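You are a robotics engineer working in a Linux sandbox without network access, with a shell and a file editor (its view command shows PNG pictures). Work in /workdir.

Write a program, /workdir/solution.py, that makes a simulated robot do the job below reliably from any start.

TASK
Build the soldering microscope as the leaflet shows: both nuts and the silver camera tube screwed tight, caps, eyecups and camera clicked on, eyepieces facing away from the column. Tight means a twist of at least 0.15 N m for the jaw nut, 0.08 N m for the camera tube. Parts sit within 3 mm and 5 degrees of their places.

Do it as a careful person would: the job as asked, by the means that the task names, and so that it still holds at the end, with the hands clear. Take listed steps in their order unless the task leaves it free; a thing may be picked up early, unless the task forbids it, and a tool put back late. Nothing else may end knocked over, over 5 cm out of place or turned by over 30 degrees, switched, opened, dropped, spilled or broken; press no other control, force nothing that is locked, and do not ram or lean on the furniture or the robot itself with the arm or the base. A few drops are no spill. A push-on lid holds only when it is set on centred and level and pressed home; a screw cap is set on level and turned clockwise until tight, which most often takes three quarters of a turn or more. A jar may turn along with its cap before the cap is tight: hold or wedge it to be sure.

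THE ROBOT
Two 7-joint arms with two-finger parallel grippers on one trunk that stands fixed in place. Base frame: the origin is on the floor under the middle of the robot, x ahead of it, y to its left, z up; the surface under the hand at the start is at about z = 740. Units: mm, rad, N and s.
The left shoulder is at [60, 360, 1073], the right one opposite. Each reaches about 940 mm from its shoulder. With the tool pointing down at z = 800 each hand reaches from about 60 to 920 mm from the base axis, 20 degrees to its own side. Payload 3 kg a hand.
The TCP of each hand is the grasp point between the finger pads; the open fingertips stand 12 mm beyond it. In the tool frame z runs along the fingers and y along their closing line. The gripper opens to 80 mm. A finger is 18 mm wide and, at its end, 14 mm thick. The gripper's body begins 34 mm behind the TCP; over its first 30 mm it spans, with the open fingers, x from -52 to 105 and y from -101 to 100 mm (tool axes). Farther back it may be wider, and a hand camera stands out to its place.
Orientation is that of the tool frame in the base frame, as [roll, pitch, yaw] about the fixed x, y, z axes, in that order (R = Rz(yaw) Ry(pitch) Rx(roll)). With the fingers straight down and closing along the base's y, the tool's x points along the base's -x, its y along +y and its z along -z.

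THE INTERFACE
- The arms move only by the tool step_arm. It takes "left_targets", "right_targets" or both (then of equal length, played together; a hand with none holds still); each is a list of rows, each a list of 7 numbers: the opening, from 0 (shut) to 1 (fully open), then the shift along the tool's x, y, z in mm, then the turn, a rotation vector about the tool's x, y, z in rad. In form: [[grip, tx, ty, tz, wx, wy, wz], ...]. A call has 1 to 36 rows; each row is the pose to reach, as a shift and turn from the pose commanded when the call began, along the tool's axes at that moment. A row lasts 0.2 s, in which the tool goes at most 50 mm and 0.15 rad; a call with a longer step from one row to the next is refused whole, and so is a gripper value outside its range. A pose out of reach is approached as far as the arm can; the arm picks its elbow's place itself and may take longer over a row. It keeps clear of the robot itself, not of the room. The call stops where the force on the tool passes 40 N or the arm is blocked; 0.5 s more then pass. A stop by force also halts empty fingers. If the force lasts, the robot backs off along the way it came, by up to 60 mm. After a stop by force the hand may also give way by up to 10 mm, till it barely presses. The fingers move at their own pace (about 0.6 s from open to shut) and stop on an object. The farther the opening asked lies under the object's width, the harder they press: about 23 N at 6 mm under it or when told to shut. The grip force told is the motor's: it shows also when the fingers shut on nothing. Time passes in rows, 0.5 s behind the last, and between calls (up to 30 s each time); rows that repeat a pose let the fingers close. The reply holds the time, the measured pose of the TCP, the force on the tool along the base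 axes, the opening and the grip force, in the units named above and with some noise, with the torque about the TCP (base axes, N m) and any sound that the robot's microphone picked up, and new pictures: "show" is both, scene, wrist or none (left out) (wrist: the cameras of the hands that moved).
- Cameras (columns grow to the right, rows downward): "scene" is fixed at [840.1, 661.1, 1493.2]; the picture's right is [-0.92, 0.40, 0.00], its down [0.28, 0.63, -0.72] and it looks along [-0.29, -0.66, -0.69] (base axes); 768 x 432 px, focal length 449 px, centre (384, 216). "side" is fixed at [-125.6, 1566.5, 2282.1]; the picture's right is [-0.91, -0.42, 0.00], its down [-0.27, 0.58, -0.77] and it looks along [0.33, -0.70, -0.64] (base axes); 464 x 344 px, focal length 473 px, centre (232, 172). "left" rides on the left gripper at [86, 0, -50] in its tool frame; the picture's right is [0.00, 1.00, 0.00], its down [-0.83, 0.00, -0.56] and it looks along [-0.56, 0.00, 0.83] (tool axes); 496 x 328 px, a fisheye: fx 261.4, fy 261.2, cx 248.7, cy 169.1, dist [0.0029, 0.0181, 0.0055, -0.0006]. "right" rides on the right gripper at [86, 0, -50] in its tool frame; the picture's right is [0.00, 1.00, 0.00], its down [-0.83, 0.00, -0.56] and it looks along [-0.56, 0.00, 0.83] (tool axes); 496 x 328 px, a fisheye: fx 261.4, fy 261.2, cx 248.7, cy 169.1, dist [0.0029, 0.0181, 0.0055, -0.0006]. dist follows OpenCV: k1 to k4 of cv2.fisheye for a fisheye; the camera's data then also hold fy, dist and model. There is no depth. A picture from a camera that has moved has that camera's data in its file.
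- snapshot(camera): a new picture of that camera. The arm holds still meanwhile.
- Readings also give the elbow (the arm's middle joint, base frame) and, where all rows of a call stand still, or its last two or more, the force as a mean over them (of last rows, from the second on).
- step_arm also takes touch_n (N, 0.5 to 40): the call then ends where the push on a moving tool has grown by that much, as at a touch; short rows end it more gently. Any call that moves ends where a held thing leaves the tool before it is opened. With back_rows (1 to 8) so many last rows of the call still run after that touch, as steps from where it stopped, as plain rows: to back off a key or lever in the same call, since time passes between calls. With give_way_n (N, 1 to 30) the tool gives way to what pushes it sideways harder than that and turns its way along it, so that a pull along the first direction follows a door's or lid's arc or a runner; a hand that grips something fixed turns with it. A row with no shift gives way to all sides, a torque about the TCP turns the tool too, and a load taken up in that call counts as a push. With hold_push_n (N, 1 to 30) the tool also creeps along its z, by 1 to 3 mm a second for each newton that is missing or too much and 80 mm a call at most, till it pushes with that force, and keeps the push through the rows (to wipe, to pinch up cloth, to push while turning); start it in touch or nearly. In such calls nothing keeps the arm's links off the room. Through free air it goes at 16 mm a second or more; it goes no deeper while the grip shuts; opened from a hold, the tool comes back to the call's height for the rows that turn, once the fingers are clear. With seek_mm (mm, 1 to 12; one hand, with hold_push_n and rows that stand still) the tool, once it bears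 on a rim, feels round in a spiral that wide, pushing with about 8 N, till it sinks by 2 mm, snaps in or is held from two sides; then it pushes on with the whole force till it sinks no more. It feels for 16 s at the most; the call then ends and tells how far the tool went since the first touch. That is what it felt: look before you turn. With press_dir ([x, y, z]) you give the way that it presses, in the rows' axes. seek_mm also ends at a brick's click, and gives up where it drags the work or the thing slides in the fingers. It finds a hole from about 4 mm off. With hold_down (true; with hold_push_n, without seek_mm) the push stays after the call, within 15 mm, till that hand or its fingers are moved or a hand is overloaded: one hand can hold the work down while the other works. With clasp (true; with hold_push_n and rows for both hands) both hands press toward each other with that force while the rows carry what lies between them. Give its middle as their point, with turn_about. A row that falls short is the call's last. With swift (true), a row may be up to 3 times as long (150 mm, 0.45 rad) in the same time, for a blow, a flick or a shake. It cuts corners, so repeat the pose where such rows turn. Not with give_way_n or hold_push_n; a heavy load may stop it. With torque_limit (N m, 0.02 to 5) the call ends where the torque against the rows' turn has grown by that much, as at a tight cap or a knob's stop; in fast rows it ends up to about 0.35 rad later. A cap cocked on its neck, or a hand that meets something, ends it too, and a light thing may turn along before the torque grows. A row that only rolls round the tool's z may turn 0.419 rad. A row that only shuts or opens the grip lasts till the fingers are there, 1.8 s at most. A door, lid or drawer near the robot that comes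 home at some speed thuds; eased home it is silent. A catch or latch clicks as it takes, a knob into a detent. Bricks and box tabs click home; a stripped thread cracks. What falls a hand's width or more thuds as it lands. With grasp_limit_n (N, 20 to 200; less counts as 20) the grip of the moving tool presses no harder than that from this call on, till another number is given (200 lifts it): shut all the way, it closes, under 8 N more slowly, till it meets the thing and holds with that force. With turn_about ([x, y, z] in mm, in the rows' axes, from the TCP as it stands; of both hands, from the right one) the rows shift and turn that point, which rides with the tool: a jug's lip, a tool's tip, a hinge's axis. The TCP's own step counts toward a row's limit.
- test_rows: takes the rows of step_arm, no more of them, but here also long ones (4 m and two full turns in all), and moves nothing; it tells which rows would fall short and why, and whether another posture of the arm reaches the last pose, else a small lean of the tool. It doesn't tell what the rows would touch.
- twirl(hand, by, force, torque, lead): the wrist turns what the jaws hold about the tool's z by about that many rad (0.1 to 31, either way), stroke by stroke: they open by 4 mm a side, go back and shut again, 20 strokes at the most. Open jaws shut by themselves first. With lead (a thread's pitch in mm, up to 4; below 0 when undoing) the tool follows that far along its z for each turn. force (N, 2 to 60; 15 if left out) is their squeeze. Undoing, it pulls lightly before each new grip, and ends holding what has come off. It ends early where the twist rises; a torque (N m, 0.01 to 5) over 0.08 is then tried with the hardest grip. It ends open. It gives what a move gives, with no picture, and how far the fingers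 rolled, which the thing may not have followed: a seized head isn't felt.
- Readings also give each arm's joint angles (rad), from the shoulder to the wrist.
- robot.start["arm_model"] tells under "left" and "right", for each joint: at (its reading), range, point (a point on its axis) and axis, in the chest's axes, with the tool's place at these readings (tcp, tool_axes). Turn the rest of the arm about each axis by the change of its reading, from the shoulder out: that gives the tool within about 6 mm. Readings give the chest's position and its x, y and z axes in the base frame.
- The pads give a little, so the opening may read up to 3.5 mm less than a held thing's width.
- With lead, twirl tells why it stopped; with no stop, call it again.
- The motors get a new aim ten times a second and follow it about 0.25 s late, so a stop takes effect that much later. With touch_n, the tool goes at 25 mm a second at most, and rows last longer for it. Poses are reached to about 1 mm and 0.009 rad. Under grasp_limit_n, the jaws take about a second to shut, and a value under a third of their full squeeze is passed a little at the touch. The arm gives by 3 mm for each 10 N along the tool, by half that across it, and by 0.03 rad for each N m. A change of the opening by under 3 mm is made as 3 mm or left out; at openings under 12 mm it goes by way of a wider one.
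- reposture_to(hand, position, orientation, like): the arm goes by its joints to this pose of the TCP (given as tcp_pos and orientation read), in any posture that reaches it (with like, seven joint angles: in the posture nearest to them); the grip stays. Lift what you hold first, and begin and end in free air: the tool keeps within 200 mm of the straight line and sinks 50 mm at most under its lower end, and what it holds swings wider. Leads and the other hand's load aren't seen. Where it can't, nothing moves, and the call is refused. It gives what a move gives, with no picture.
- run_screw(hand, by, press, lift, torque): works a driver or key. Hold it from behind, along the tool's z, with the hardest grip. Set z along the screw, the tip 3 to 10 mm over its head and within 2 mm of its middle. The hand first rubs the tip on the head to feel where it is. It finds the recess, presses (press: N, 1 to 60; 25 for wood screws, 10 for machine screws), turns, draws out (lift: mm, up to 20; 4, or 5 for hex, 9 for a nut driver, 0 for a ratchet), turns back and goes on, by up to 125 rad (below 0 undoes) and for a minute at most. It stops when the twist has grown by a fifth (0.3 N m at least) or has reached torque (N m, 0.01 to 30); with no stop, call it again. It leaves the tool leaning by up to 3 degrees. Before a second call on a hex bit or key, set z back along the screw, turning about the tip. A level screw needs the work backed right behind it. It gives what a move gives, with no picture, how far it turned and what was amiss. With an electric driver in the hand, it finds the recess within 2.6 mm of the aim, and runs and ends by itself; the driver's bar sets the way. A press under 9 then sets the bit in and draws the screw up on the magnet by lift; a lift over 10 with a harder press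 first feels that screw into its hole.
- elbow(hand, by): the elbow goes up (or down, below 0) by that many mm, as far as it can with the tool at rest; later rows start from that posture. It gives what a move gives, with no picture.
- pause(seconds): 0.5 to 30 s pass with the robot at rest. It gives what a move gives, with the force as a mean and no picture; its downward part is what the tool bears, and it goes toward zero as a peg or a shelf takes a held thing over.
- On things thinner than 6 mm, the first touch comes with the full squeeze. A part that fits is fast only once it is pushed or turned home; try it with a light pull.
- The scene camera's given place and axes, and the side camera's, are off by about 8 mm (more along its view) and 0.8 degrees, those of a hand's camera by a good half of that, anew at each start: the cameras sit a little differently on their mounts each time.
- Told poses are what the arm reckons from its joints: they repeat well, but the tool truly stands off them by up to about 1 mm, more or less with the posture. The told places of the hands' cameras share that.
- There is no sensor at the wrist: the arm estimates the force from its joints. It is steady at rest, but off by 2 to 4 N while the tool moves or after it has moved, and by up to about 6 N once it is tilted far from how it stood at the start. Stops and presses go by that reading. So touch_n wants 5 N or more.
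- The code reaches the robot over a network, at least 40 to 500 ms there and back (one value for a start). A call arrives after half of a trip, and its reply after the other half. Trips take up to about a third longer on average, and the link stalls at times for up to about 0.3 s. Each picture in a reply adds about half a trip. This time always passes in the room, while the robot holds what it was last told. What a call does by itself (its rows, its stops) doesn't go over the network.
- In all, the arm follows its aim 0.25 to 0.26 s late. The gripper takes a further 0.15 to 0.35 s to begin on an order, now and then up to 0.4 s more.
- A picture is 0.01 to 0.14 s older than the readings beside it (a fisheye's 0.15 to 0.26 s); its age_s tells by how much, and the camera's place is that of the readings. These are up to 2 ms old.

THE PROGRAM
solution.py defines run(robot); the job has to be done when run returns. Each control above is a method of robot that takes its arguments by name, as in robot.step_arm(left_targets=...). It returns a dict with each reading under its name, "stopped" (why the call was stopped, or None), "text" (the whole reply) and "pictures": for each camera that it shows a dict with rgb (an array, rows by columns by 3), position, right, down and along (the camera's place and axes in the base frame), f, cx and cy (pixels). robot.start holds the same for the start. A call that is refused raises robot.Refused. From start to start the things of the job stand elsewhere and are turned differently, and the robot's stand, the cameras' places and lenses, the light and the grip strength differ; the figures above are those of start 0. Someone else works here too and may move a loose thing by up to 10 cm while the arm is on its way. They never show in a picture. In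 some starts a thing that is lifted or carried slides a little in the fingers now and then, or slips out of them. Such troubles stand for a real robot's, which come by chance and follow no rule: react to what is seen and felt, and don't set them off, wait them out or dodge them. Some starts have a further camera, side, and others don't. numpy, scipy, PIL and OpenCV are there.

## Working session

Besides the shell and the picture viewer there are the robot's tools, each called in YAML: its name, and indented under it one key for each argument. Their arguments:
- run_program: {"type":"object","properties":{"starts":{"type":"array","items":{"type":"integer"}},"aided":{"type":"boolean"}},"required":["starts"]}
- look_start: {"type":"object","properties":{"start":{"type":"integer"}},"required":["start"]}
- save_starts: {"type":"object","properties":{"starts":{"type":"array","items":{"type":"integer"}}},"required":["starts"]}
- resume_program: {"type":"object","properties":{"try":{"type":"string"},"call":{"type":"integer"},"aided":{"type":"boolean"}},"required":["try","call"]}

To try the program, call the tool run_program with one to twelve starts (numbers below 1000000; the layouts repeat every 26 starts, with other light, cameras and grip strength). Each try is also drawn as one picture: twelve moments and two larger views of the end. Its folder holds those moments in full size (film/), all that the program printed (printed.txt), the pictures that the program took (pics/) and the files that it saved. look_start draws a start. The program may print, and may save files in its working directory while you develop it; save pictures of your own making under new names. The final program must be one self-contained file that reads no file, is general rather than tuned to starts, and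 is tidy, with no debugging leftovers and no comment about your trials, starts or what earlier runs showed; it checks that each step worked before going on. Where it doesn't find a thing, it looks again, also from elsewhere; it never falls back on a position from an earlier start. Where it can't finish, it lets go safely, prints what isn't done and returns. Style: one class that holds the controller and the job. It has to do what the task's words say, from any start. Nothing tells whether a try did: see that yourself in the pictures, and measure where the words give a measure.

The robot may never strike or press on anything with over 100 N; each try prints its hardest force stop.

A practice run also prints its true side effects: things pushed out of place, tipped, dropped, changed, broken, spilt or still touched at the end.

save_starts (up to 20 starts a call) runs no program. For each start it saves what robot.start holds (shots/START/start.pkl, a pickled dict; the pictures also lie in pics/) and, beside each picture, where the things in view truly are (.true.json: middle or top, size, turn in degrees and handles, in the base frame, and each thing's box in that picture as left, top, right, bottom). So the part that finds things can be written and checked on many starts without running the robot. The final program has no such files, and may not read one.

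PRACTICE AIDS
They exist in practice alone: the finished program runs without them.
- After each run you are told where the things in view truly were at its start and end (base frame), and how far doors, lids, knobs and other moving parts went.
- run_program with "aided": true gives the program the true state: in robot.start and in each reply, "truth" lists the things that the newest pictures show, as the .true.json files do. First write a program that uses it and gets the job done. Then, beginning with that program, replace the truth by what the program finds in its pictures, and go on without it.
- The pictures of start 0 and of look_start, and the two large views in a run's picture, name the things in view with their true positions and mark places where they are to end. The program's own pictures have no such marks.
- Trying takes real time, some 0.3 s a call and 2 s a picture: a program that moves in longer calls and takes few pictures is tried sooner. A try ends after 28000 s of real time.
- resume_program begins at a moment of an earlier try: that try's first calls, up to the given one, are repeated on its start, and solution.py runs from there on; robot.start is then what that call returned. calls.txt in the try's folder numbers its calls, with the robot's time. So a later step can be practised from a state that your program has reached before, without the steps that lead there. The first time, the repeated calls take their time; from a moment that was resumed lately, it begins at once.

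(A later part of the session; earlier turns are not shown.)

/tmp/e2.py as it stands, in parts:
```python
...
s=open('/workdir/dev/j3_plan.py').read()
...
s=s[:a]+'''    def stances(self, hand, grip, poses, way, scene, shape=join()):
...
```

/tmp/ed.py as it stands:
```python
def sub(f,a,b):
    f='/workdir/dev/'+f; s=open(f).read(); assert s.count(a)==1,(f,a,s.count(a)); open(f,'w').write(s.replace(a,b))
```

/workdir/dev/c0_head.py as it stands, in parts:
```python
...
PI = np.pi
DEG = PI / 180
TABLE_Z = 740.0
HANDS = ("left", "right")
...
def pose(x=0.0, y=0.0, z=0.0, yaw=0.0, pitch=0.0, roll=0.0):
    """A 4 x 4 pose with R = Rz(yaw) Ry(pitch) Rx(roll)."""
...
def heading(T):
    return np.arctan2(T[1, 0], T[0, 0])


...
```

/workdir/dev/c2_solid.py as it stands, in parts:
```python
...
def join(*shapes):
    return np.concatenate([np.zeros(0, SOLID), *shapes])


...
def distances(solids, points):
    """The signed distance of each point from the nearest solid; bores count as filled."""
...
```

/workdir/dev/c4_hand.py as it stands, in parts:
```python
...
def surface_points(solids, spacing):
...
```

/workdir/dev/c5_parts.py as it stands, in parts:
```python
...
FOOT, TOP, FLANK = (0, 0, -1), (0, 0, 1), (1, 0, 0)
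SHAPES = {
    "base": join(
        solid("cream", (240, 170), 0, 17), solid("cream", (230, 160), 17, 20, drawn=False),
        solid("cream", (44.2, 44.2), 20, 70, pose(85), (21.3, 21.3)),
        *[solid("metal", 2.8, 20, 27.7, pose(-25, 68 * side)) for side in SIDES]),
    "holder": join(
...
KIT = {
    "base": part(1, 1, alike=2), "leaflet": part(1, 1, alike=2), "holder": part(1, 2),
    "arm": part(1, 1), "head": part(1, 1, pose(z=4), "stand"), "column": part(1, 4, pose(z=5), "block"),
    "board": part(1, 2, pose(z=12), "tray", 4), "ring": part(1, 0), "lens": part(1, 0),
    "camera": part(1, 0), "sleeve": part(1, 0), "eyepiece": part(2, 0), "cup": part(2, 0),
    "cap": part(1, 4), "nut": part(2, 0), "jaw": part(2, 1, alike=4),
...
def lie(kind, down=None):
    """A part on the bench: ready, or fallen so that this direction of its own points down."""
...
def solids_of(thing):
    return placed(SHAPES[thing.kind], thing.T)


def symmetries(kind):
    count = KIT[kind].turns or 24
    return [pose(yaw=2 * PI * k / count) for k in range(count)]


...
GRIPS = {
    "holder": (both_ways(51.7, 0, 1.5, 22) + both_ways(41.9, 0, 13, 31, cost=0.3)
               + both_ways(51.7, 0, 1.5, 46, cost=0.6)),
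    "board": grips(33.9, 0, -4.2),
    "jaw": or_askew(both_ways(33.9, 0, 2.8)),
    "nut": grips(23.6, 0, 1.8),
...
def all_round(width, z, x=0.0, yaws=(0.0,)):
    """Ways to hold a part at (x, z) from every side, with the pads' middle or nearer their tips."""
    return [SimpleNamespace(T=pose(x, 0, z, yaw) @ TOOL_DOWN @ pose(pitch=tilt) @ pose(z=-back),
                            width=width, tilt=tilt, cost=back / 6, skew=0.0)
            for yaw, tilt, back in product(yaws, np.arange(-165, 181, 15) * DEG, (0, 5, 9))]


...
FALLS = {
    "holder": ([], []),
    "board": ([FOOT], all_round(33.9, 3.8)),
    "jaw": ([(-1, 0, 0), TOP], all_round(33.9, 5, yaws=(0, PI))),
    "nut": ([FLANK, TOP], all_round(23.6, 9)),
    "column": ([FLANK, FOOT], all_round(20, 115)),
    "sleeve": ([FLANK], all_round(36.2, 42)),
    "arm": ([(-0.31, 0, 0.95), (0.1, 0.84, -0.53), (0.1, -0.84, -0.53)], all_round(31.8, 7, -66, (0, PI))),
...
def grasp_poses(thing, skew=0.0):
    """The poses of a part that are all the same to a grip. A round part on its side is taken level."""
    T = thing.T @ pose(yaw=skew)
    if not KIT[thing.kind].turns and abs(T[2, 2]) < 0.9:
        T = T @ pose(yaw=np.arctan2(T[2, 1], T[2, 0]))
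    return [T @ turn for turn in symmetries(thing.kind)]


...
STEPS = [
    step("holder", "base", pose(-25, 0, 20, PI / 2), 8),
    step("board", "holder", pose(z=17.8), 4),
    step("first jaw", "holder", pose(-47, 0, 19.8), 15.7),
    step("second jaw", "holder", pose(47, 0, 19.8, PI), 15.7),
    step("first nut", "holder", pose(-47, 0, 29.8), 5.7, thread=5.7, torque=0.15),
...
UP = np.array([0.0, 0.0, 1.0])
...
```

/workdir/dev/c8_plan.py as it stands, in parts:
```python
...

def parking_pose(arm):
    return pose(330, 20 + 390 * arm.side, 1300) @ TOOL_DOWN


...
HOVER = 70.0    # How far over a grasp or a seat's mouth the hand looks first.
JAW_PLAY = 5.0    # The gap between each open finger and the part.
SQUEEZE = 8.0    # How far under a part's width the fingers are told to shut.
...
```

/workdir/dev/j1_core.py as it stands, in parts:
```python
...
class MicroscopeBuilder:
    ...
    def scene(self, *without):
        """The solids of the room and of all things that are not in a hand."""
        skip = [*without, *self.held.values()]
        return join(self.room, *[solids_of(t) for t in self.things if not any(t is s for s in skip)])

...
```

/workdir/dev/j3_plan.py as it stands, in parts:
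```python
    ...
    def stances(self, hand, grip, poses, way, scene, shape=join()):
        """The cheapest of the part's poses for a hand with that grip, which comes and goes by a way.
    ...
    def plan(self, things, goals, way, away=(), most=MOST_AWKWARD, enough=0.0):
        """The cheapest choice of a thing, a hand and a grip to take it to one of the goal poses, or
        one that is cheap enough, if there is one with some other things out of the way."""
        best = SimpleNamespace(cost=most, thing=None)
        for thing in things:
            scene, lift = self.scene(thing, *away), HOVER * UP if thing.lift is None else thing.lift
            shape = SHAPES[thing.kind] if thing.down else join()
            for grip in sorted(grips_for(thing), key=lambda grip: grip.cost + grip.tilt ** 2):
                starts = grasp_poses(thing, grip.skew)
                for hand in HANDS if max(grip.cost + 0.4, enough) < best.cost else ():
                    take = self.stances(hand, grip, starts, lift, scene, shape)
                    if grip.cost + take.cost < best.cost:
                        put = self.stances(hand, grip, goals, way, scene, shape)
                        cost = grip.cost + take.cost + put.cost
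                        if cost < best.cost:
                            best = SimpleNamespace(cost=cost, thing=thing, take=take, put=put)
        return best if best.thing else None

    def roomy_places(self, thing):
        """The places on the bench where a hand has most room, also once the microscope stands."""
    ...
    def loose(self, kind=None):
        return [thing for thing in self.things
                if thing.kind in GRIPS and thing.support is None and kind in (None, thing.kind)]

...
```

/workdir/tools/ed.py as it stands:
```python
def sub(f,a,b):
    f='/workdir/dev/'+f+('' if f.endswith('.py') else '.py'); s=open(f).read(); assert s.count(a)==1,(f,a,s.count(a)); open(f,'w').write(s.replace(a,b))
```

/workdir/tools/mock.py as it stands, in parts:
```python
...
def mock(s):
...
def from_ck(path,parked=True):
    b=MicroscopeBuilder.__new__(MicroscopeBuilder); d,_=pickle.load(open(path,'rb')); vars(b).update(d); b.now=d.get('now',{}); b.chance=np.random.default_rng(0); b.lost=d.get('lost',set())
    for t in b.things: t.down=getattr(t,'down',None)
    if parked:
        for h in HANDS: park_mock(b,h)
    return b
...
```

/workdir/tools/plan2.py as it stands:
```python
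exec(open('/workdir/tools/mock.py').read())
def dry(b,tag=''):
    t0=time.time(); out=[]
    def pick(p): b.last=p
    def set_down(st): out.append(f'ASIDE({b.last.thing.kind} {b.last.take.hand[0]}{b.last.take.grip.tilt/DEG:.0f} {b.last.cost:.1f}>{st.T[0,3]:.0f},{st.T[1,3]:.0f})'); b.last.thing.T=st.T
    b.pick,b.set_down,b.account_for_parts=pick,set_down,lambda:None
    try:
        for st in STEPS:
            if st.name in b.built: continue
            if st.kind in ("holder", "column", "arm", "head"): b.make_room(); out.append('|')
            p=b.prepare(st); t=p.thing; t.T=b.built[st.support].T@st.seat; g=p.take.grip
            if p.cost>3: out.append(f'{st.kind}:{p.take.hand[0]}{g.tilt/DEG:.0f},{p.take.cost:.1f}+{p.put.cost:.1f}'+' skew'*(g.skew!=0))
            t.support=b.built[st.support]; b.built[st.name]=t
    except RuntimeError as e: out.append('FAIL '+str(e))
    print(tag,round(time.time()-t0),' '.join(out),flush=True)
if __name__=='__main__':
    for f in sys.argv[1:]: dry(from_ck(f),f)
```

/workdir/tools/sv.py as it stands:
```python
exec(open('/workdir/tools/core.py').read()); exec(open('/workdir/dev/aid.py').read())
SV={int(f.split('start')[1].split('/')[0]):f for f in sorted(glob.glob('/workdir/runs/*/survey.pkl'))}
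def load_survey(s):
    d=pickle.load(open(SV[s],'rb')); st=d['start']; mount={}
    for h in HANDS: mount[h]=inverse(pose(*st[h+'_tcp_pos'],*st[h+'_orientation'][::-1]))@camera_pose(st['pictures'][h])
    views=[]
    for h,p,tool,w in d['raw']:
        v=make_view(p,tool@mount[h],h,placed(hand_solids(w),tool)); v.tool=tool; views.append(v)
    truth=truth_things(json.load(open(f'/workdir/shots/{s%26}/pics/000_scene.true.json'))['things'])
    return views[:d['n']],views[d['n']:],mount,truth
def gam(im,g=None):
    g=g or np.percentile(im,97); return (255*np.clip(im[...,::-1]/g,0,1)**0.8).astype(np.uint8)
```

```bash
cd /workdir && cat dev/c2_solid.py dev/c3_view.py dev/c6_fit.py dev/c7_search.py; cat tools/build.sh tools/tr.sh tools/events.py tools/rec.py
```

```text
# ---------------------------------------------------------------- solids

SOLID = np.dtype([("T", float, (4, 4)), ("half", float, 3), ("round", bool), ("bore", float, 2),
                  ("round_bore", bool), ("colour", float, 3), ("vague", bool), ("drawn", bool)])

# Colours are relative to the bench top. Metal mirrors its surroundings, so its colour is vague.
COLOURS = {
    "bench": (1.0, 1.0, 1.0), "cream": (1.6, 1.52, 1.3), "white": (1.65, 1.6, 1.45),
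    "black": (0.34, 0.33, 0.31), "foam": (0.52, 0.51, 0.49), "blue": (0.25, 0.45, 0.95),
    "cyan": (0.3, 0.95, 1.1), "green": (0.3, 0.7, 0.35), "red": (1.3, 0.25, 0.22),
    "glass": (0.42, 0.66, 0.85), "metal": (1.15, 1.15, 1.1), "unknown": (1.0, 1.0, 1.0),
}


def solid(colour, outer, z0, z1, at=None, bore=None, drawn=True):
    """A rod (outer is a radius) or a block (outer is two widths), perhaps with a bore."""
    s = np.zeros(1, SOLID)
    s["T"] = (np.eye(4) if at is None else at) @ pose(z=(z0 + z1) / 2)
    s["round"] = np.isscalar(outer)
    s["half"][0, :2] = outer if np.isscalar(outer) else np.divide(outer, 2)
    s["half"][0, 2] = (z1 - z0) / 2
    if bore is not None:
        s["round_bore"] = np.isscalar(bore)
        s["bore"] = bore if np.isscalar(bore) else np.divide(bore, 2)
    s["colour"] = COLOURS[colour]
    s["vague"] = colour in ("metal", "unknown")
    s["drawn"] = drawn
    return s


def join(*shapes):
    return np.concatenate([np.zeros(0, SOLID), *shapes])


def placed(shape, T):
    out = shape.copy()
    out["T"] = T @ shape["T"]
    return out


def prism_span(o, d, half, is_round):
    """Where rays enter and leave endless upright prisms."""
    low, high = (-half - o) / d, (half - o) / d
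    enter, leave = np.minimum(low, high).max(1), np.maximum(low, high).min(1)
    a, b = dot(d, d), dot(o, d)
    square = b * b - a * (dot(o, o) - half[:, 0] ** 2)
    root = np.where(square > 0, np.sqrt(abs(square)), -1e6)
    return np.where(is_round, (-b - root) / a, enter), np.where(is_round, (-b + root) / a, leave)


def cast(solids, origin, rays):
    """For each ray the distance, the solid, its surface normal and whether that is in a bore."""
    centre = solids["T"][:, :3, 3] - origin
    along = rays @ centre.T
    reach = dot(solids["half"], solids["half"])
    ray, which = np.nonzero((dot(centre, centre) - along ** 2 < reach) & (along > -np.sqrt(reach)))
    R = solids["T"][which, :3, :3]
    half, bore = solids["half"][which], solids["bore"][which]
    o = -np.einsum("nji,nj->ni", R, centre[which])
    d = np.einsum("nji,nj->ni", R, rays[ray]) + 1e-9
    enter, leave = prism_span(o[:, :2], d[:, :2], half[:, :2], solids["round"][which])
    low, high = (-half[:, 2] - o[:, 2]) / d[:, 2], (half[:, 2] - o[:, 2]) / d[:, 2]
    on_end = np.minimum(low, high) > enter
    enter, leave = np.maximum(enter, np.minimum(low, high)), np.minimum(leave, np.maximum(low, high))
    bore_in, bore_out = prism_span(o[:, :2], d[:, :2], bore, solids["round_bore"][which])
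    in_bore = (bore[:, 0] > 0) & (bore_in < enter) & (enter < bore_out)
    enter = np.where(in_bore, bore_out, enter)
    hits = np.flatnonzero((enter < leave) & (enter > 0))
    hits = hits[np.argsort(-enter[hits])]
    first = np.full(len(rays), -1)
    first[ray[hits]] = hits
    found, k = first >= 0, first[first >= 0]
    spot = o[k, :2] + d[k, :2] * enter[k, None]
    is_round = np.where(in_bore[k], solids["round_bore"][which[k]], solids["round"][which[k]])
    share = abs(spot) / np.where(in_bore[k, None], bore[k], half[k, :2])
    wall = np.where(is_round[:, None], unit(spot), np.sign(spot) * (share >= share[:, ::-1]))
    local = np.c_[np.where(in_bore[k, None], -wall, wall), np.zeros(len(k))]
    ends = on_end[k] & ~in_bore[k]
    local[ends] = -np.sign(d[k][ends, 2:]) * [0, 0, 1]
    depth, index = np.full(len(rays), 1e5), np.full(len(rays), -1)
    normal, inside = np.zeros((len(rays), 3)), np.zeros(len(rays), bool)
    depth[found], index[found], inside[found] = enter[k], which[k], in_bore[k]
    normal[found] = np.einsum("nij,nj->ni", R[k], local)
    return depth, index, normal, inside


def shade(solids, origin, rays):
    """The expected colour along each ray, whether it is vague, and the distance."""
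    depth, index, normal, inside = cast(solids, origin, rays)
    light = (0.7 + 0.3 * normal[:, 2]) * np.where(inside, 0.6, 1.0)
    return solids["colour"][index] * light[:, None], solids["vague"][index] | (index < 0), depth


def extents(solids):
    """How far each solid reaches from its middle along the base axes."""
    return np.einsum("nij,nj->ni", abs(solids["T"][:, :3, :3]), solids["half"])


def tops(solids):
    return solids["T"][:, 2, 3] + extents(solids)[:, 2]


def distances(solids, points):
    """The signed distance of each point from the nearest solid; bores count as filled."""
    points = np.asarray(points, float)
    best = np.full(points.shape[:-1], 1e3)
    low, high = points.reshape(-1, 3).min(0), points.reshape(-1, 3).max(0)
    centre, extent = solids["T"][:, :3, 3], extents(solids)
    for s in solids[((centre - extent < high + 130) & (centre + extent > low - 130)).all(1)]:
        x, y, z = np.moveaxis(abs((points - s["T"][:3, 3]) @ s["T"][:3, :3]), -1, 0)
        z = z - s["half"][2]
        if s["round"]:
            x, y = np.hypot(x, y) - s["half"][0], -1e3
        else:
            x, y = x - s["half"][0], y - s["half"][1]
        outside = np.sqrt(np.maximum(x, 0) ** 2 + np.maximum(y, 0) ** 2 + np.maximum(z, 0) ** 2)
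        best = np.minimum(best, outside + np.minimum(np.maximum(np.maximum(x, y), z), 0))
    return best


def rim_points(half, is_round, spacing):
    """Points on the outline of a cross-section, scaled to unit size, and their tangents."""
    if is_round:
        count = max(10, int(2 * PI * half[0] / spacing))
        a = np.arange(count) * 2 * PI / count
        return np.c_[np.cos(a), np.sin(a)], np.c_[-np.sin(a), np.cos(a)]
    points, tangents = [], []
    for k in (0, 1):
        run = spread(half[k], spacing)
        for side in (-1, 1):
            points.append(np.roll(np.c_[run, np.full(len(run), side)], k, 1))
            tangents.append(np.tile(np.roll([1.0, 0.0], k), (len(run), 1)))
    return np.vstack(points), np.vstack(tangents)


def spread(half, spacing):
    count = int(np.clip(2 * half / spacing, 1, 30))
    return (np.arange(count) + 0.5) * 2 / count - 1


def edge_points(solids, eye, spacing):
    """Points on the edges and outlines of solids as seen from the eye, and their tangents."""
    points, tangents, source = [], [], []
    for k, s in enumerate(solids):
        if not s["drawn"]:
            continue
        seen_from = apply(inverse(s["T"]), eye)
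        sections = [(s["half"][:2], s["round"])]
        if s["bore"][0] > 0:
            sections.append((s["bore"], s["round_bore"]))
        for is_bore, (half, is_round) in enumerate(sections):
            rim, along = rim_points(half, is_round, spacing)
            ends = (-1, 1) if s["half"][2] > 0.3 else (np.sign(seen_from[2]),)
            spots = [np.c_[rim, np.full(len(rim), end)] for end in ends]
            ways = [np.c_[along, np.zeros(len(rim))] for _ in ends]
            corners = [(-1, -1), (-1, 1), (1, -1), (1, 1)]
            if is_round:
                off = np.arccos(min(1.0, half[0] / (np.hypot(*seen_from[:2]) + 1e-9)))
                a = np.arctan2(seen_from[1], seen_from[0]) + np.array([-off, off])
                corners = np.c_[np.cos(a), np.sin(a)]
            if not is_bore and s["half"][2] > 1.2:
                run = spread(s["half"][2], spacing)
                spots += [np.c_[np.tile(corner, (len(run), 1)), run] for corner in corners]
                ways += [np.tile([0.0, 0.0, 1.0], (len(run), 1)) for _ in corners]
            spots = np.vstack(spots)
            points.append(apply(s["T"], spots * np.r_[half, s["half"][2]]))
            tangents.append(np.vstack(ways) @ s["T"][:3, :3].T)
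            source.append(np.c_[spots, np.full(len(spots), k), np.full(len(spots), is_bore)])
    return np.vstack(points), np.vstack(tangents), np.vstack(source)


# ---------------------------------------------------------------- pictures

def camera_pose(picture):
    return frame([picture["right"], picture["down"], picture["along"]], picture["position"])


def make_view(picture, T, hand=None, blockers=None):
    """A picture with its camera's pose, and the solids that rode with that camera."""
    rgb = np.asarray(picture["rgb"], np.float32)
    return SimpleNamespace(
        image=cv2.GaussianBlur(rgb, (0, 0), 0.6), T=T, hand=hand,
        blockers=join() if blockers is None else blockers,
        focal=np.array([picture["f"], picture.get("fy", picture["f"])], float),
        centre=np.array([picture["cx"], picture["cy"]], float), lens=picture.get("dist"))


def changed_view(view, blockers, move=np.eye(4)):
    """The view with more things in the way, and moved together with them."""
    out = SimpleNamespace(**vars(view))
    out.T, out.blockers = move @ view.T, placed(join(view.blockers, blockers), move)
    return out


def lens_gain(lens, angle):
    t = angle * angle
    return 1 + t * (lens[0] + t * (lens[1] + t * (lens[2] + t * lens[3])))


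def project(view, points):
    """The pixels at which points of the base frame appear."""
    q = (points - view.T[:3, 3]) @ view.T[:3, :3]
    if view.lens is None:
        scale = 1 / np.maximum(q[..., 2], 1e-3)
    else:
        radius = np.hypot(q[..., 0], q[..., 1]) + 1e-9
        angle = np.minimum(np.arctan2(radius, q[..., 2]), 1.5)
        scale = angle * lens_gain(view.lens, angle) / radius
    return q[..., :2] * scale[..., None] * view.focal + view.centre


def pixel_rays(view, pixels):
    """The directions in the base frame along which pixels look."""
    flat = (pixels - view.centre) / view.focal
    if view.lens is None:
        return unit(np.concatenate([flat, np.ones_like(flat[..., :1])], -1)) @ view.T[:3, :3].T
    radius = np.linalg.norm(flat, axis=-1, keepdims=True) + 1e-9
    angle = radius
    for _ in range(5):
        angle = radius / lens_gain(view.lens, angle)
    return np.concatenate([flat / radius * np.sin(angle), np.cos(angle)], -1) @ view.T[:3, :3].T


def in_picture(view, pixels, margin=3):
    size = np.array(view.image.shape[1::-1])
    return ((pixels > margin) & (pixels < size - 1 - margin)).all(-1)


def sample(image, pixels):
    flat = pixels.reshape(len(pixels), -1, 2).astype(np.float32)
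    values = cv2.remap(image, flat, None, cv2.INTER_LINEAR, borderMode=cv2.BORDER_REPLICATE)
    return values.reshape(pixels.shape[:-1] + image.shape[2:])


def visible_edges(view, solids, others, pitch=3.5):
    """The edge points that the view should show clearly, with the colour step across each."""
    eye = view.T[:3, 3]
    spacing = pitch * np.linalg.norm(solids["T"][:, :3, 3].mean(0) - eye) / view.focal[0]
    points, tangents, source = edge_points(solids, eye, spacing)
    scene = join(solids, others, view.blockers)
    pixels = project(view, points)
    way = project(view, points + 0.2 * tangents) - pixels
    far = np.linalg.norm(points - eye, axis=1)
    keep = in_picture(view, pixels, 5) & (np.linalg.norm(way, axis=1) > 0.06 * view.focal[0] / far)
    keep[keep] = cast(scene, eye, unit(points[keep] - eye))[0] > far[keep] - 1.0
    points, pixels, far, source, tangents = points[keep], pixels[keep], far[keep], source[keep], tangents[keep]
    across = unit(way[keep])[:, ::-1] * [1, -1]
    probes = pixels[:, None] + across[:, None] * np.array([-2.6, -0.5, 0.5, 2.6])[:, None]
    colour, vague, depth = shade(scene, eye, pixel_rays(view, probes.reshape(-1, 2)))
    colour, vague, depth = colour.reshape(-1, 4, 3), vague.reshape(-1, 4), depth.reshape(-1, 4)
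    steps = np.linalg.norm(np.diff(colour, axis=1), axis=2)
    unsure = vague[:, 1] | vague[:, 2]
    jump = abs(depth[:, 1] - depth[:, 2]) > 4
    contrast = np.where(unsure & (jump | (steps[:, 1] > 0.05)), np.maximum(steps[:, 1], 0.3), steps[:, 1])
    trust = np.clip(contrast / 0.6, 0, 1) * np.clip(1.3 - steps[:, ::2].max(1) / (contrast + 1e-6), 0, 1)
    trust = np.where(jump & (contrast < 0.15), 0.12, trust)
    trust *= np.where(jump | (points[:, 2] > TABLE_Z + 1.5), 1.0, 0.3)
    keep = (trust > 0.1) & (depth.min(1) > far - 25)
    step = unit(colour[:, 2] - colour[:, 1]) * (steps[:, 1] > np.where(unsure, 0.9, 0.3))[:, None]
    return SimpleNamespace(points=points[keep], pixels=pixels[keep], across=across[keep],
                           tangents=tangents[keep], step=step[keep], trust=trust[keep], source=source[keep])


def edge_strength(change, level, step):
    """How clearly a change of colour shows an expected step (of any kind, if that is zero)."""
    size = np.where(step.any(-1), dot(change, step), 0.8 * np.sqrt(dot(change, change)))
    return np.maximum(size, 0) / (0.05 * level + 3.0)


def find_edges(view, edges, reach):
    """Notes the four clearest colour steps across each edge point: their offsets and strengths."""
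    offsets = np.arange(-reach - 1, reach + 1.1, 0.5)
    along = edges.across[:, ::-1] * [1, -1]
    line = edges.pixels[:, None] + edges.across[:, None] * offsets[:, None]
    profile = sum(sample(view.image, line + k * along[:, None]) for k in (-1.1, 0, 1.1)) / 3
    level = profile.mean((1, 2))[:, None]
    strength = edge_strength(profile[:, 2:] - profile[:, :-2], level, edges.step[:, None])
    strength = ndimage.gaussian_filter1d(strength, 0.8, axis=1)
    before, mid, after = strength[:, :-2], strength[:, 1:-1], strength[:, 2:]
    peaks = np.where((mid > before) & (mid >= after), mid, 0)
    spot = offsets[2:-2] + 0.25 * (before - after) / np.minimum(before - 2 * mid + after, -1e-9)
    top = np.argsort(-peaks, axis=1)[:, :4]
    edges.strength = np.take_along_axis(peaks, top, 1)
    edges.offset = np.where(edges.strength > 0, np.take_along_axis(spot, top, 1), 99.0)


def edge_slopes(view, edges, points):
    """By how many pixels each point moves across its edge for a mm along each base axis."""
    pixels = project(view, points)
    return np.stack([dot(project(view, points + 0.1 * e) - pixels, edges.across) * 10 for e in np.eye(3)], 1)


def match_edges(view, edges, points, width):
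    """Each point's miss in pixels, and its weight."""
    misses = edges.offset - dot(project(view, points) - edges.pixels, edges.across)[:, None]
    clear = edges.strength ** 2 / (edges.strength ** 2 + 1)
    weights = clear * edges.strength / (edges.strength.max(1, keepdims=True) + 1e-6)
    weights = weights / (1 + (misses / width) ** 2) ** 2
    best = weights.argmax(1)[:, None]
    return np.take_along_axis(misses, best, 1)[:, 0], np.take_along_axis(weights, best, 1)[:, 0] * edges.trust


# ---------------------------------------------------------------- fitting shapes to pictures

VIEW_DOUBT = np.array([0.2, 0.2, 0.2, 0.0006, 0.0006, 0.0006])
MOUNT_DOUBT = np.array([6.0, 6.0, 6.0, 0.012, 0.012, 0.012])
TRIAL_MOVES = np.vstack([np.zeros(6), qmc.Halton(6, seed=0).random(1000) * 4 - 2])
< truncated lines 309-348 >
...s all over the item's range of doubt, improves the best few and keeps the best."""
    radius = np.linalg.norm(apply(inverse(item.axes) @ item.T, item.shape["T"][:, :3, 3]), axis=1).max() + 15
    span = np.linalg.norm(item.doubt[:3]) + radius * np.linalg.norm(item.doubt[3:])
    nearest = min(np.linalg.norm(view.T[:3, 3] - item.axes[:3, 3]) for view in views)
    reach = int(np.clip(2 * span * views[0].focal[0] / nearest, 4, 26))
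    rows = [np.c_[twist_slopes(item.axes, e.points, edge_slopes(views[k], e, e.points)) * item.doubt,
                  e.trust, e.offset, e.strength ** 2 / (e.strength ** 2 + 1)]
            for k, e, _ in sightings(item, views, scene, reach)]
    if not rows:
        return
    rows = np.vstack(rows).astype(np.float32)
    rows = rows[::1 + len(rows) // 450]
    slopes, trust, (offsets, clear) = rows[:, :6], rows[:, 6], np.split(rows[:, 7:], 2, 1)

    def judge(moves, width):
        misses = offsets - (moves.astype(np.float32) @ slopes.T)[..., None]
        agreement = clear / (1 + (misses / width) ** 2)
        return agreement.max(2) @ trust * (1 - 0.008 * dot(moves, moves)), misses, agreement

    moves = TRIAL_MOVES[np.r_[0, np.argsort(-judge(TRIAL_MOVES, 1 + reach / 10)[0])[:20]]]
    for width in np.geomspace(1 + reach / 8, 1, 9):
        _, misses, agreement = judge(moves, width)
        best = agreement.argmax(2)[..., None]
        weights = np.take_along_axis(agreement, best, 2) ** 2 * trust[:, None] / width ** 2
        pull = (weights * np.take_along_axis(misses, best, 2))[..., 0] @ slopes - moves
        moves = moves + np.linalg.solve(slopes.T @ (weights * slopes) + np.eye(6), pull[..., None])[..., 0]
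    set_move(item, moves[judge(moves, 1.0)[0].argmax()] * item.doubt)


def fine_fit(items, views, scene, widths=(2.0, 0.9), calibrate=False):
    """Moves the items till their edges lie on those in the views, and notes how well they do.

    Each view may be a little off. When calibrating, so may each camera's mount: these errors
    are returned.
    """
    doubt = np.concatenate([np.tile(MOUNT_DOUBT if calibrate else VIEW_DOUBT, 2),
                            np.tile(VIEW_DOUBT, len(views)), *[item.doubt for item in items]])
    state = np.zeros((2 + len(views) + len(items), 6))
    state[2 + len(views):] = [item.move for item in items]
    moved = [SimpleNamespace(**vars(view)) for view in views]
    for width in widths:
        seen = [sightings(item, moved, join(scene, *[placed(o.shape, o.T) for o in items if o is not item]),
                          int(2 * width + 1)) for item in items]
        for _ in range(4):
            normal, pull = np.diag(doubt ** -2), -state.ravel() / doubt ** 2
            for i, item in enumerate(items):
                total, item.seen = 0.0, 0.0
                for k, edges, own in seen[i]:
                    points = apply(item.T, own)
                    miss, weight = match_edges(moved[k], edges, points, width)
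                    slope = edge_slopes(moved[k], edges, points)
                    by_camera = -twist_slopes(moved[k].T, points, slope)
                    J = np.c_[by_camera, by_camera, twist_slopes(item.axes, points, slope)]
                    blocks = np.array([HANDS.index(views[k].hand), 2 + k, 2 + len(views) + i])
                    at = (6 * blocks[:, None] + np.arange(6)).ravel()
                    normal[np.ix_(at, at)] += J.T @ (J * weight[:, None]) / width ** 2
                    pull[at] += J.T @ (weight * miss) / width ** 2
                    total, item.seen = total + weight.sum(), item.seen + edges.trust.sum()
                item.support = total / (item.seen + 3)
            spread_left = np.linalg.inv(normal)
            state += (spread_left @ pull).reshape(-1, 6)
            for k, view in enumerate(views):
                moved[k].T = view.T @ from_twist(state[HANDS.index(view.hand)] + state[2 + k])
            for i, item in enumerate(items, 2 + len(views)):
                set_move(item, state[i].copy())
                item.error = np.sqrt(np.diag(spread_left)[6 * i:6 * i + 6])
    return dict(zip(HANDS, state[:2]))


def fit(shape, T, doubt, views, scene, axes=None):
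    item = guess(shape, T, doubt, axes)
    coarse_fit(item, views, scene)
    fine_fit([item], views, scene)
    return item


def evidence(item):
    """How much speaks for a fit: both the share and the amount of its edges that show."""
    return item.support * np.sqrt(item.seen)


def leaning_fit(item, views, scene):
    """The best fit near a level one for a shape that is propped up on something."""
    middle, fits = apply(item.T, item.shape["T"][:, :3, 3].mean(0)), []
    for rise, pitch, roll in product((4, 13), (-0.25, 0, 0.25), (-0.25, 0, 0.25)):
        axes = pose(*middle + rise * UP)
        T = axes @ pose(pitch=pitch, roll=roll) @ pose(*-middle) @ item.T
        fits.append(fit(item.shape, T, [5, 5, 4, 0.09, 0.09, 0.1], views, scene, axes))
    return max(fits, key=evidence)


def information(view, solids, others, axes):
    """How firmly a view would fix the shifts and turns of the solids along some axes."""
    edges = visible_edges(view, solids, others, 6.0)
    J = twist_slopes(axes, edges.points, edge_slopes(view, edges, edges.points))
    return J.T @ (J * edges.trust[:, None]) * 20 / (edges.trust.sum() + 20)


# ---------------------------------------------------------------- searching the bench

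# The share of a shape's edges that has to show: to be worth a closer look, to count as seen where
# it is expected, and to count as found.
HINT, FAINT, CLEAR = 0.17, 0.25, 0.38

SEARCH_ORDER = (("column", "head", "arm", "holder", "board"),
                ("sleeve", "eyepiece", "ring", "camera", "lens", "cup", "cap", "nut"), ("jaw", "tube"))


def bench_grid(bounds, cell):
    x, y = np.meshgrid(np.arange(*bounds[:2], cell), np.arange(*bounds[2:], cell), indexing="ij")
    return np.stack([x, y, np.full(x.shape, TABLE_Z)], -1).astype(np.float32)


def search_image(view):
    """The picture's logarithm, with a fourth layer that is 1 where the hand is not in the way."""
    if not hasattr(view, "layers"):
        rows, columns = view.image.shape[:2]
        pixels = np.stack(np.meshgrid(np.arange(2, columns, 4), np.arange(2, rows, 4)), -1)
        free = cast(view.blockers, view.T[:3, 3], pixel_rays(view, pixels.reshape(-1, 2)))[1] < 0
        free = ndimage.binary_erosion(free.reshape(pixels.shape[:2]), iterations=3, border_value=1)
        view.layers = np.dstack([cv2.GaussianBlur(np.log(view.image + 25), (0, 0), 0.9),
                                 cv2.resize(free.astype(np.float32), (columns, rows))])
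    return view.layers


def edge_map(views, grid):
    """Over a level grid, the edges that the views agree on: complex numbers at twice their angle."""
    total, count = np.zeros(grid.shape[:2], np.complex64), np.zeros(grid.shape[:2], np.float32)
    for view in views:
        near = np.linalg.norm(grid[..., :2] - view.T[:2, 3], axis=-1) < 1.3 * (view.T[2, 3] - TABLE_Z)
        if near.any():
            part = np.ix_(near.any(1), near.any(0))
            pixels = project(view, grid[part])
            flat = sample(search_image(view), pixels)
            seen = near[part] & in_picture(view, pixels, 5) & (flat[..., 3] > 0.9)
            slope = cv2.Sobel(flat, -1, 0, 1)[..., :3] + 1j * cv2.Sobel(flat, -1, 1, 0)[..., :3]
            total[part] += seen * (slope ** 2).sum(-1) / ((abs(slope) ** 2).sum(-1) + 0.35)
            count[part] += seen
    return total / (count + 0.7)


def outline(shape):
    """The level edges that a shape on the bench shows from all round: points, angles and weights."""
    found = []
    for bearing in np.arange(0.3, 2 * PI, PI / 3):
        camera = pose(0, 0, TABLE_Z, bearing, -0.5) @ pose(z=470, roll=PI)
        blank = {"rgb": np.zeros((500, 500, 3)), "f": 330, "cx": 250, "cy": 250}
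        found.append(visible_edges(make_view(blank, camera), placed(shape, pose(z=TABLE_Z)), BENCH, 2.0))
    points, tangents, trust = (np.concatenate([getattr(e, name) for e in found])
                               for name in ("points", "tangents", "trust"))
    heights = np.round((points[:, 2] - TABLE_Z) / 4).astype(int).clip(0)
    trust = trust * (abs(tangents[:, 2]) < 0.6) * (heights < 55)
    shares = np.bincount(heights, trust) / trust.sum()
    keep = (trust > 0) & np.isin(heights, np.argsort(-shares)[:6]) & (shares[heights] > 0.03)
    normals = np.arctan2(tangents[:, 1], tangents[:, 0]) + PI / 2
    return points[keep, :2], 4 * heights[keep], normals[keep], trust[keep] / trust[keep].sum()


def likely_poses(shape, turns, views, bounds, maps, count, scene, floor=0):
    """The free places on a floor that high over the bench where the edges look most like the shape's."""
    points, heights, normals, weights = outline(shape)
    heights = heights + floor
    middle = (points.min(0) + points.max(0)) / 2
    radius = np.linalg.norm(points - middle, axis=1).max()
    cell = 2.5 if radius < 50 else 5.0
    grid, half = bench_grid(bounds, cell), int(radius / cell) + 2
    for height in set(heights):
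        if (height, cell) not in maps:
            maps[height, cell] = edge_map(views, grid + np.float32([0, 0, height]))
    steps = int(np.ceil(2 * PI / turns * radius / (1.6 * cell))) if turns else 1
    best, best_yaw = np.zeros(grid.shape[:2]), np.zeros(grid.shape[:2])
    for yaw in np.arange(steps) * 2 * PI / max(turns, 1) / steps:
        cells = np.round((points - middle) @ pose(yaw=yaw)[:2, :2].T / cell).astype(int) + half
        score = 0
        for height in set(heights):
            kernel, level = np.zeros((2 * half + 1,) * 2, np.complex64), heights == height
            np.add.at(kernel, tuple(cells[level].T), weights[level] * np.exp(2j * (normals[level] + yaw)))
            for part in (np.real, np.imag):
                score = score + cv2.filter2D(part(maps[height, cell]), -1, part(kernel),
                                             borderType=cv2.BORDER_CONSTANT)
        best_yaw[score > best], best = yaw, np.maximum(best, score)
    grid = grid + floor * UP
    best *= (distances(scene, grid + 8 * UP) > 6) & (distances(scene, grid - UP) < 0)
    peaks = np.argwhere((best == ndimage.maximum_filter(best, int(radius / cell) + 3)) & (best > 0.08))
    peaks = sorted(map(tuple, peaks), key=lambda peak: -best[peak])[:count]
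    return [pose(*grid[peak], best_yaw[peak]) @ pose(*-middle) for peak in peaks if best[peak] > 0.35 * best.max()]


def best_views(views, point, count):
    """The views that have a point nearest and in sight."""
    def remoteness(view):
        pixel = project(view, point)[None]
        hidden = not in_picture(view, pixel[0], 10) or sample(search_image(view), pixel)[0, 3] < 0.5
        return np.linalg.norm(point - view.T[:3, 3]) + 1000 * hidden
    return sorted(views, key=remoteness)[:count]


def bench_corner(views):
    """The pose of the bench's near right corner, from the two long straight edges that meet there."""
    grid = bench_grid((120, 1000, -850, 500), 2.5)
    edges = edge_map(views, grid)
    lines = []
    for yaw in np.arange(-10, 10.1, 0.5) * DEG:
        spot = np.round(apply(pose(yaw=-yaw), grid)[..., :2] / 2.5).astype(int) + 600
        along = np.real(edges * np.exp(-2j * yaw))
        near = np.bincount(spot[..., 0].ravel(), (along * (grid[..., 0] < 600)).ravel())
        ahead = (spot[..., 0] > near.argmax()) & (grid[..., 1] < -440)
        right = np.bincount(spot[..., 1].ravel(), (-along * ahead).ravel())
        near, right = (ndimage.gaussian_filter1d(sums, 1.0) for sums in (near, right))
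        lines.append((near.max() + right.max(), yaw, near.argmax(), right.argmax()))
    _, yaw, x, y = max(lines)
    return pose(yaw=yaw) @ pose(2.5 * (x - 600), 2.5 * (y - 600), TABLE_Z)
#!/bin/bash
# build.sh [extra files]: concatenates the pieces into solution.py
cd /workdir; cat dev/c[0-8]_*.py dev/j[0-9]_*.py "$@" > solution.py; python -m py_compile solution.py && wc -l solution.py
#!/bin/bash
# tr.sh run from to : trace between call numbers
awk -v a=$2 -v b=$3 '/^  #[0-9]+ /{n=substr($1,2)+0} n>=a&&n<=b' runs/$1/trace.txt | sed -e 's/  */ /g' -e 's/ t=[0-9.]*//' -e 's/step_ //' -e "s/\['show'\]/L/" -e 's/\[\] //' -e 's/ err \[.*//' -e 's/stops so far.*//' -e 's/the commanded pose.*//' | cut -c1-${4:-170}
import glob,re,sys,numpy as np
for n in sys.argv[1:]:
  for f in sorted(glob.glob(f'/workdir/runs/{n}*/trace.txt')):
    out=[]; kind=None; t0=None; picks=0; carried=0
    for l in open(f):
        if l.startswith('* pick'): kind=l.split()[2]; t0=None; continue
        m=re.match(r'  #(\d+) (\w+) (\w) (\[.*?\]) p=\[(.*?)\].* w=([\d.]+) g=([\d.]+) t=([\d.]+) (.*)',l)
        if not m or not kind: continue
        z,w,g,t=float(m[5].split()[2]),float(m[6]),float(m[7]),float(m[8])
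        if t0 is None:
            if g>1.5: t0,g0,w0,z0,tp,k=t,g,w,z,t,0; picks+=1; hand=m[3]
            continue
        if m[3]!=hand: continue
        k+=1
        if 'left the tool' in m[9]: out.append(f'{kind}:DROP k{k} {tp-t0:.0f}-{t-t0:.0f}s z{z-740:.0f}'); kind=None
        elif g<1 and w>w0+6: carried+=t-t0; kind=None
        elif kind!='cup' and (abs(g-g0)>3.5 or abs(w-w0)>0.6) and 'hold_push' not in m[4]: out.append(f'{kind}:k{k} {tp-t0:.0f}-{t-t0:.0f}s g{g0:.0f}>{g:.0f} w{w-w0:+.1f}')
        g0,tp=g,t; w0=w if g>1 else w0
    print(f.split('/')[3],picks,round(carried),'; '.join(out)[:600])
exec(open('/workdir/tools/sv.py').read())
from PIL import Image
class Run:
    def __init__(s,n):
        s.d=sorted(glob.glob(f'/workdir/runs/{n}*'.replace('/*','')))[0]; s.R=pickle.load(open(s.d+'/rec.pkl','rb'))
        s.files=sorted(f for f in glob.glob(s.d+'/pics/*.png'))
    def view(s,d):
        v=SimpleNamespace(**d); f=d.get('file')
        if f is None:
            if not hasattr(s,'J'): s.J=[(f,json.load(open(f[:-3]+'json'))) for f in s.files if f[-8:-4] in('left','ight')]
            fs=sorted((x for x in s.J if v.hand in x[0]),key=lambda x:np.linalg.norm(np.array(x[1]['position'])-apply(v.tool,[86,0,-50]))+100*np.linalg.norm(np.array(x[1]['right'])-v.tool[:3,1]))
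            f=fs[0][0]
            if 'key' in d: f=min((x[0] for x in fs[:4]),key=lambda f:abs(cv2.GaussianBlur(np.array(Image.open(f).convert('RGB'),np.float32),(0,0),0.6)[::37,::41].sum()-d['key']))
        v.image=cv2.GaussianBlur(np.array(Image.open(f).convert('RGB'),np.float32),(0,0),0.6); v.file=f; return v
    def show(s,i,half=60,sc=3,which=None,raw=False,centre=None):
        r=s.R[i]; out=[]
        for k,d in enumerate(r['views']):
            if which is not None and k not in [w%len(r['views']) for w in which]: continue
            v=s.view(d); S=placed(r['shape'],r['T']); c=S['T'][:,:3,3].mean(0) if centre is None else apply(r['T'],centre)
            if raw: out.append(overlay(v,None,None,c,half,sc,label=f'{i} raw'))
            out.append(overlay(v,S,r['scene'],c,half,sc,label=f"{i} {r['who']} {r['kind']} {r['support']:.2f}"))
        return out
```

```bash
cd /workdir && export OMP_NUM_THREADS=1 OPENBLAS_NUM_THREADS=1 && cat > /tmp/d1.py <<'E'
exec(open('/workdir/tools/mock.py').read())
import sys
kind=sys.argv[1]; rng=np.random.default_rng(0)
st=[s for s in STEPS if s.kind==kind][0]
b=from_ck(f'/workdir/runs/031_start21/ck_{kind}.pkl')
t=b.loose(kind)[0]; down=FLANK; w=lie(kind,down); old=t.T[:3,3].copy()
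for trial in range(5):
    for _ in range(200):
        t.T=pose(*(old[:2]+rng.normal(0,50,2)),TABLE_Z,rng.uniform(0,7))@w.rest
        if distances(b.scene(t)[1:],surface_points(solids_of(t),10)).min()>5 and t.T[0,3]>b.bounds[0]: break
    t.down=down; sc=b.scene(t); S=SHAPES[kind]
    print('at',t.T[:3,3].round(),t.T[:3,2].round(2))
    def row(tag,poses,way):
        best={}
        for g in FALLS[kind][1]:
            c=min(b.stances(h,g,poses,way,sc,S).cost for h in HANDS)+g.cost; k=round(g.tilt/DEG)
            if c<best.get(k,(99,))[0]: best[k]=(c,g.cost*6)
        print('  ',tag,' '.join(f'{k}:{c:.1f}({bk:.0f})' for k,(c,bk) in sorted(best.items())),flush=True)
    row('take',grasp_poses(t),HOVER*UP)
place=next(b.roomy_places(t)); print(place)
row('stand',[pose(*place,y)@u for y in ([0] if not KIT[kind].turns else np.arange(0,6.2,PI/4)) for u in symmetries(kind)],HOVER*UP)
goal=b.built[st.support].T@st.seat; goals=[goal@u for u in symmetries(st.kind)]
row('seat',goals,goal[:3,2]*(st.lead+27))
E
(python /tmp/d1.py column > /tmp/o1 2>&1 &) ; python /tmp/d1.py sleeve; sleep 5; cat /tmp/o1
```

```text
at [807.  15. 758.] [0.96 0.28 0.  ]
   take 
at [804.   1. 758.] [0.99 0.11 0.  ]
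   take 
at [825.  26. 758.] [-0.8 -0.6  0. ]
   take -105:10.2(9)
at [909.  33. 758.] [-0.18 -0.98  0.  ]
   take 
at [852.  14. 758.] [0.77 0.64 0.  ]
   take 
[556.97 380.   740.  ]
   stand -45:4.4(9) -30:2.8(9) -15:2.4(5) 0:1.7(5) 15:2.3(5) 30:2.7(9) 45:2.8(5) 60:2.6(0) 75:6.3(0)
   seat -60:3.5(5) 75:2.9(0) 90:3.8(0)
at [941. 182. 750.] [-0.18 -0.98  0.  ]
   take 
at [1014.  117.  750.] [-0.92  0.39  0.  ]
   take 
at [873. 252. 750.] [ 0.72 -0.7   0.  ]
   take 
at [1017.  128.  750.] [-0.83  0.55  0.  ]
   take 
at [884. 197. 750.] [ 0.71 -0.71  0.  ]
   take 
[556.97 380.   740.  ]
   stand -90:4.4(0) -75:1.7(0) -60:3.4(5) 45:4.3(9) 60:4.4(9) 75:1.7(0) 90:2.4(0)
   seat -90:5.6(0) -75:1.9(0) -60:3.5(5) 45:4.5(9) 60:4.5(9) 75:2.1(0) 90:3.8(0)
```

```bash
cd /workdir && export OMP_NUM_THREADS=1 OPENBLAS_NUM_THREADS=1 && cat > /tmp/d2.py <<'E'
exec(open('/workdir/tools/mock.py').read())
b=from_ck('/workdir/runs/028_start18/ck_second_jaw.pkl')
for t in b.things: print(t.kind,t.T[:3,3].round(),round(heading(t.T)/DEG),end='; ')
t=b.loose('tube')[0]; print('\n',t.T.round(2)); sc=b.scene(t)
for name,way in (('70',70*UP),('40',40*UP),('in',np.array([-30,0,60.])),('in2',np.array([-45,0,45.])),('25',25*UP)):
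    out=[]
    for g in GRIPS['tube']:
        for h in HANDS:
            s=b.stances(h,g,grasp_poses(t),way,sc)
            if s.cost<30: out.append(f'{h[0]}{g.tilt/DEG:.0f}/{g.width:.0f}/{g.cost}:{s.cost:.1f}')
    print(name,out)
b.things=[t]
sc=b.scene(t)
for name,way in (('70',70*UP),('40',40*UP)):
    out=[]
    for g in GRIPS['tube']:
        for h in HANDS:
            s=b.stances(h,g,grasp_poses(t),way,sc)
            if s.cost<30: out.append(f'{h[0]}{g.tilt/DEG:.0f}/{g.width:.0f}/{g.cost}:{s.cost:.1f}')
    print('alone',name,out)
E
python /tmp/d2.py; cat tools/top.py; ls runs | grep -E "start18|start44"
```

```text
base [701.  65. 739.] -9; arm [741. 419. 740.] -135; board [677.  69. 777.] 81; tray [561. 247. 740.] 66; column [739. 251. 745.] 0; block [739. 251. 740.] 0; holder [676.  69. 759.] 81; head [ 854. -156.  742.] 6; stand [ 854. -156.  738.] 6; leaflet [ 943. -160.  741.] 5; sleeve [907. 185. 739.] 0; nut [619. -88. 739.] 0; nut [524.  44. 739.] 0; eyepiece [ 596. -163.  739.] 0; cap [528. 432. 740.] 43; ring [ 725. -136.  739.] 0; lens [ 527. -403.  739.] 0; eyepiece [ 747. -215.  739.] 0; camera [ 662. -216.  740.] 0; cup [527. -93. 739.] 0; cup [ 674. -289.  739.] 0; jaw [670.  23. 779.] 81; jaw [844. 266. 739.] -10; tube [858. -43. 753.] -44; 
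 [[  0.     0.66   0.75 857.82]
 [ -0.     0.75  -0.66 -42.61]
 [ -1.    -0.     0.   753.19]
 [  0.     0.     0.     1.  ]]
70 []
40 []
in ['r120/27/2.0:4.9']
in2 ['r120/27/2.0:5.2']
25 ['r120/27/2.0:6.1']
alone 70 ['r0/41/1.5:3.6', 'r0/41/1.5:5.8', 'r120/27/2.0:3.5']
alone 40 ['r0/41/1.5:3.6', 'r0/41/1.5:5.8', 'r120/27/2.0:3.5']
def top(b,out,extra=None,sc=1.0):
    im=np.full((int(800*sc),int(1250*sc),3),255,np.uint8)
    def px(p): return np.round(np.c_[650-p[:,1],1000-p[:,0]]*sc).astype(np.int32)
    S=b.scene()[1:]
    for s in S[np.argsort(tops(S))]:
        P=surface_points(s[None],max(6,s['half'].max()/6)); c=tuple(int(x) for x in np.clip(s['colour'][::-1]*140,0,255))
        H=cv2.convexHull(px(P)); cv2.fillConvexPoly(im,H,c); cv2.polylines(im,[H],True,(0,0,0))
    for t in b.things: cv2.putText(im,t.kind,tuple(px(t.T[None,:3,3])[0].tolist()),0,0.45,(0,0,255))
    if extra is not None:
        for p in px(extra): cv2.circle(im,tuple(p.tolist()),1,(255,0,255))
    cv2.imwrite(out,im)
028_start18
```

```bash
cd /workdir && export OMP_NUM_THREADS=1 OPENBLAS_NUM_THREADS=1 && cat > /tmp/e.py <<'E'
exec(open('tools/ed.py').read())
sub('j3_plan','''        best = SimpleNamespace(cost=most, thing=None)
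        for thing in things:
            scene, lift = self.scene(thing, *away), HOVER * UP if thing.lift is None else thing.lift
            shape = SHAPES[thing.kind] if thing.down else join()
            for grip in sorted''','''        best = SimpleNamespace(cost=most, thing=None)
        for slant, thing in product((None, SLANTED_LIFT), things):
            scene = self.scene(thing, *away)
            lift = slant if slant is not None else HOVER * UP if thing.lift is None else thing.lift
            if slant is not None and (best.thing or thing.lift is not None or not lifts_clear(thing, lift, scene)):
                continue
            shape = SHAPES[thing.kind] if thing.down else join()
            for grip in sorted''')
sub('c8_plan','''def parking_pose(arm):''','''def lifts_clear(thing, way, scene):
    points = surface_points(solids_of(thing), 10)
    return all(distances(scene, points + share * way).min() > 5 for share in (0.2, 0.5, 1))


def parking_pose(arm):''')
sub('c8_plan','''JAW_PLAY = 5.0''','''SLANTED_LIFT = np.array([-30.0, 0.0, 60.0])    # For a part at the end of an arm's reach.
JAW_PLAY = 5.0''')
sub('c5_parts','''"column": ([FLANK, FOOT], all_round(20, 115)),''','''"column": ([FLANK, FOOT], all_round(20, 115) + all_round(20, 50)[::3] + all_round(20, 170)[::3]),''')
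sub('c5_parts','''"sleeve": ([FLANK], all_round(36.2, 42)),''','''"sleeve": ([FLANK], all_round(36.2, 42) + all_round(36.2, 12) + all_round(36.2, 60)),''')
E
python /tmp/e.py; (timeout 550 python tools/plan2.py runs/028_start18/ck_holder.pkl > /tmp/o1 2>&1 &); timeout 500 python tools/feas.py 031_start23 0 column sleeve; cat /tmp/o1
```

```text
column (1, 0, 0) arm>None 0.2@0 lean0 | >(0, 0, -1) 3.3@-75 lean0 | SEAT 0.5@0 55
column (0, 0, -1) SEAT 0.5@0 3
sleeve (1, 0, 0) >None 3.0@-45 lean0 | SEAT 4.5@70 8
Traceback (most recent call last):
  File "/workdir/tools/plan2.py", line 17, in <module>
    for f in sys.argv[1:]: dry(from_ck(f),f)
                           ~~~^^^^^^^^^^^^^^
  File "/workdir/tools/plan2.py", line 11, in dry
    p=b.prepare(st); t=p.thing; t.T=b.built[st.support].T@st.seat; g=p.take.grip
  File "jobs", line 1039, in prepare
IndexError: list index out of range
```

```bash
cd /workdir && export OMP_NUM_THREADS=1 OPENBLAS_NUM_THREADS=1 && (timeout 550 python tools/feas.py 031_start24 1 column sleeve > /tmp/o1 2>&1 &); timeout 550 python tools/plan2.py runs/028_start18/ck_second_jaw.pkl; cat /tmp/o1
```

```text
column (1, 0, 0) >(0, 0, -1) 3.1@75 lean0 | SEAT 0.7@15 4
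column (0, 0, -1) SEAT 0.5@0 3Traceback (most recent call last):
  File "/workdir/tools/plan2.py", line 17, in <module>
    for f in sys.argv[1:]: dry(from_ck(f),f)
                           ~~~^^^^^^^^^^^^^^
  File "/workdir/tools/plan2.py", line 11, in dry
    p=b.prepare(st); t=p.thing; t.T=b.built[st.support].T@st.seat; g=p.take.grip
  File "jobs", line 1039, in prepare
IndexError: list index out of range
```

```bash
cd /workdir && export OMP_NUM_THREADS=1 OPENBLAS_NUM_THREADS=1 && sed -i 's/^    def pick(p): b.last=p/    def pick(p): b.last=p\n    def carry(p): pick(p); set_down(p.put)/; s/b.pick,b.set_down,b.account_for_parts=pick,set_down,lambda:None/b.carry,b.account_for_parts=carry,lambda:None/' tools/plan2.py && timeout 570 python tools/plan2.py runs/028_start18/ck_second_jaw.pkl; cat /tmp/o1
```

```text
runs/028_start18/ck_second_jaw.pkl 62 ASIDE(column l0 0.1>582,365) jaw:l15,2.2+1.0 ASIDE(tube r120 7.2>639,-358) | sleeve:l70,3.8+3.0 | |
column (1, 0, 0) >(0, 0, -1) 3.1@75 lean0 | SEAT 0.7@15 4
column (0, 0, -1) SEAT 0.5@0 3
sleeve (1, 0, 0) >(1, 0, 0) 2.6@105 lean0 | >None 2.7@-45 lean0 | SEAT 4.6@70 75
```

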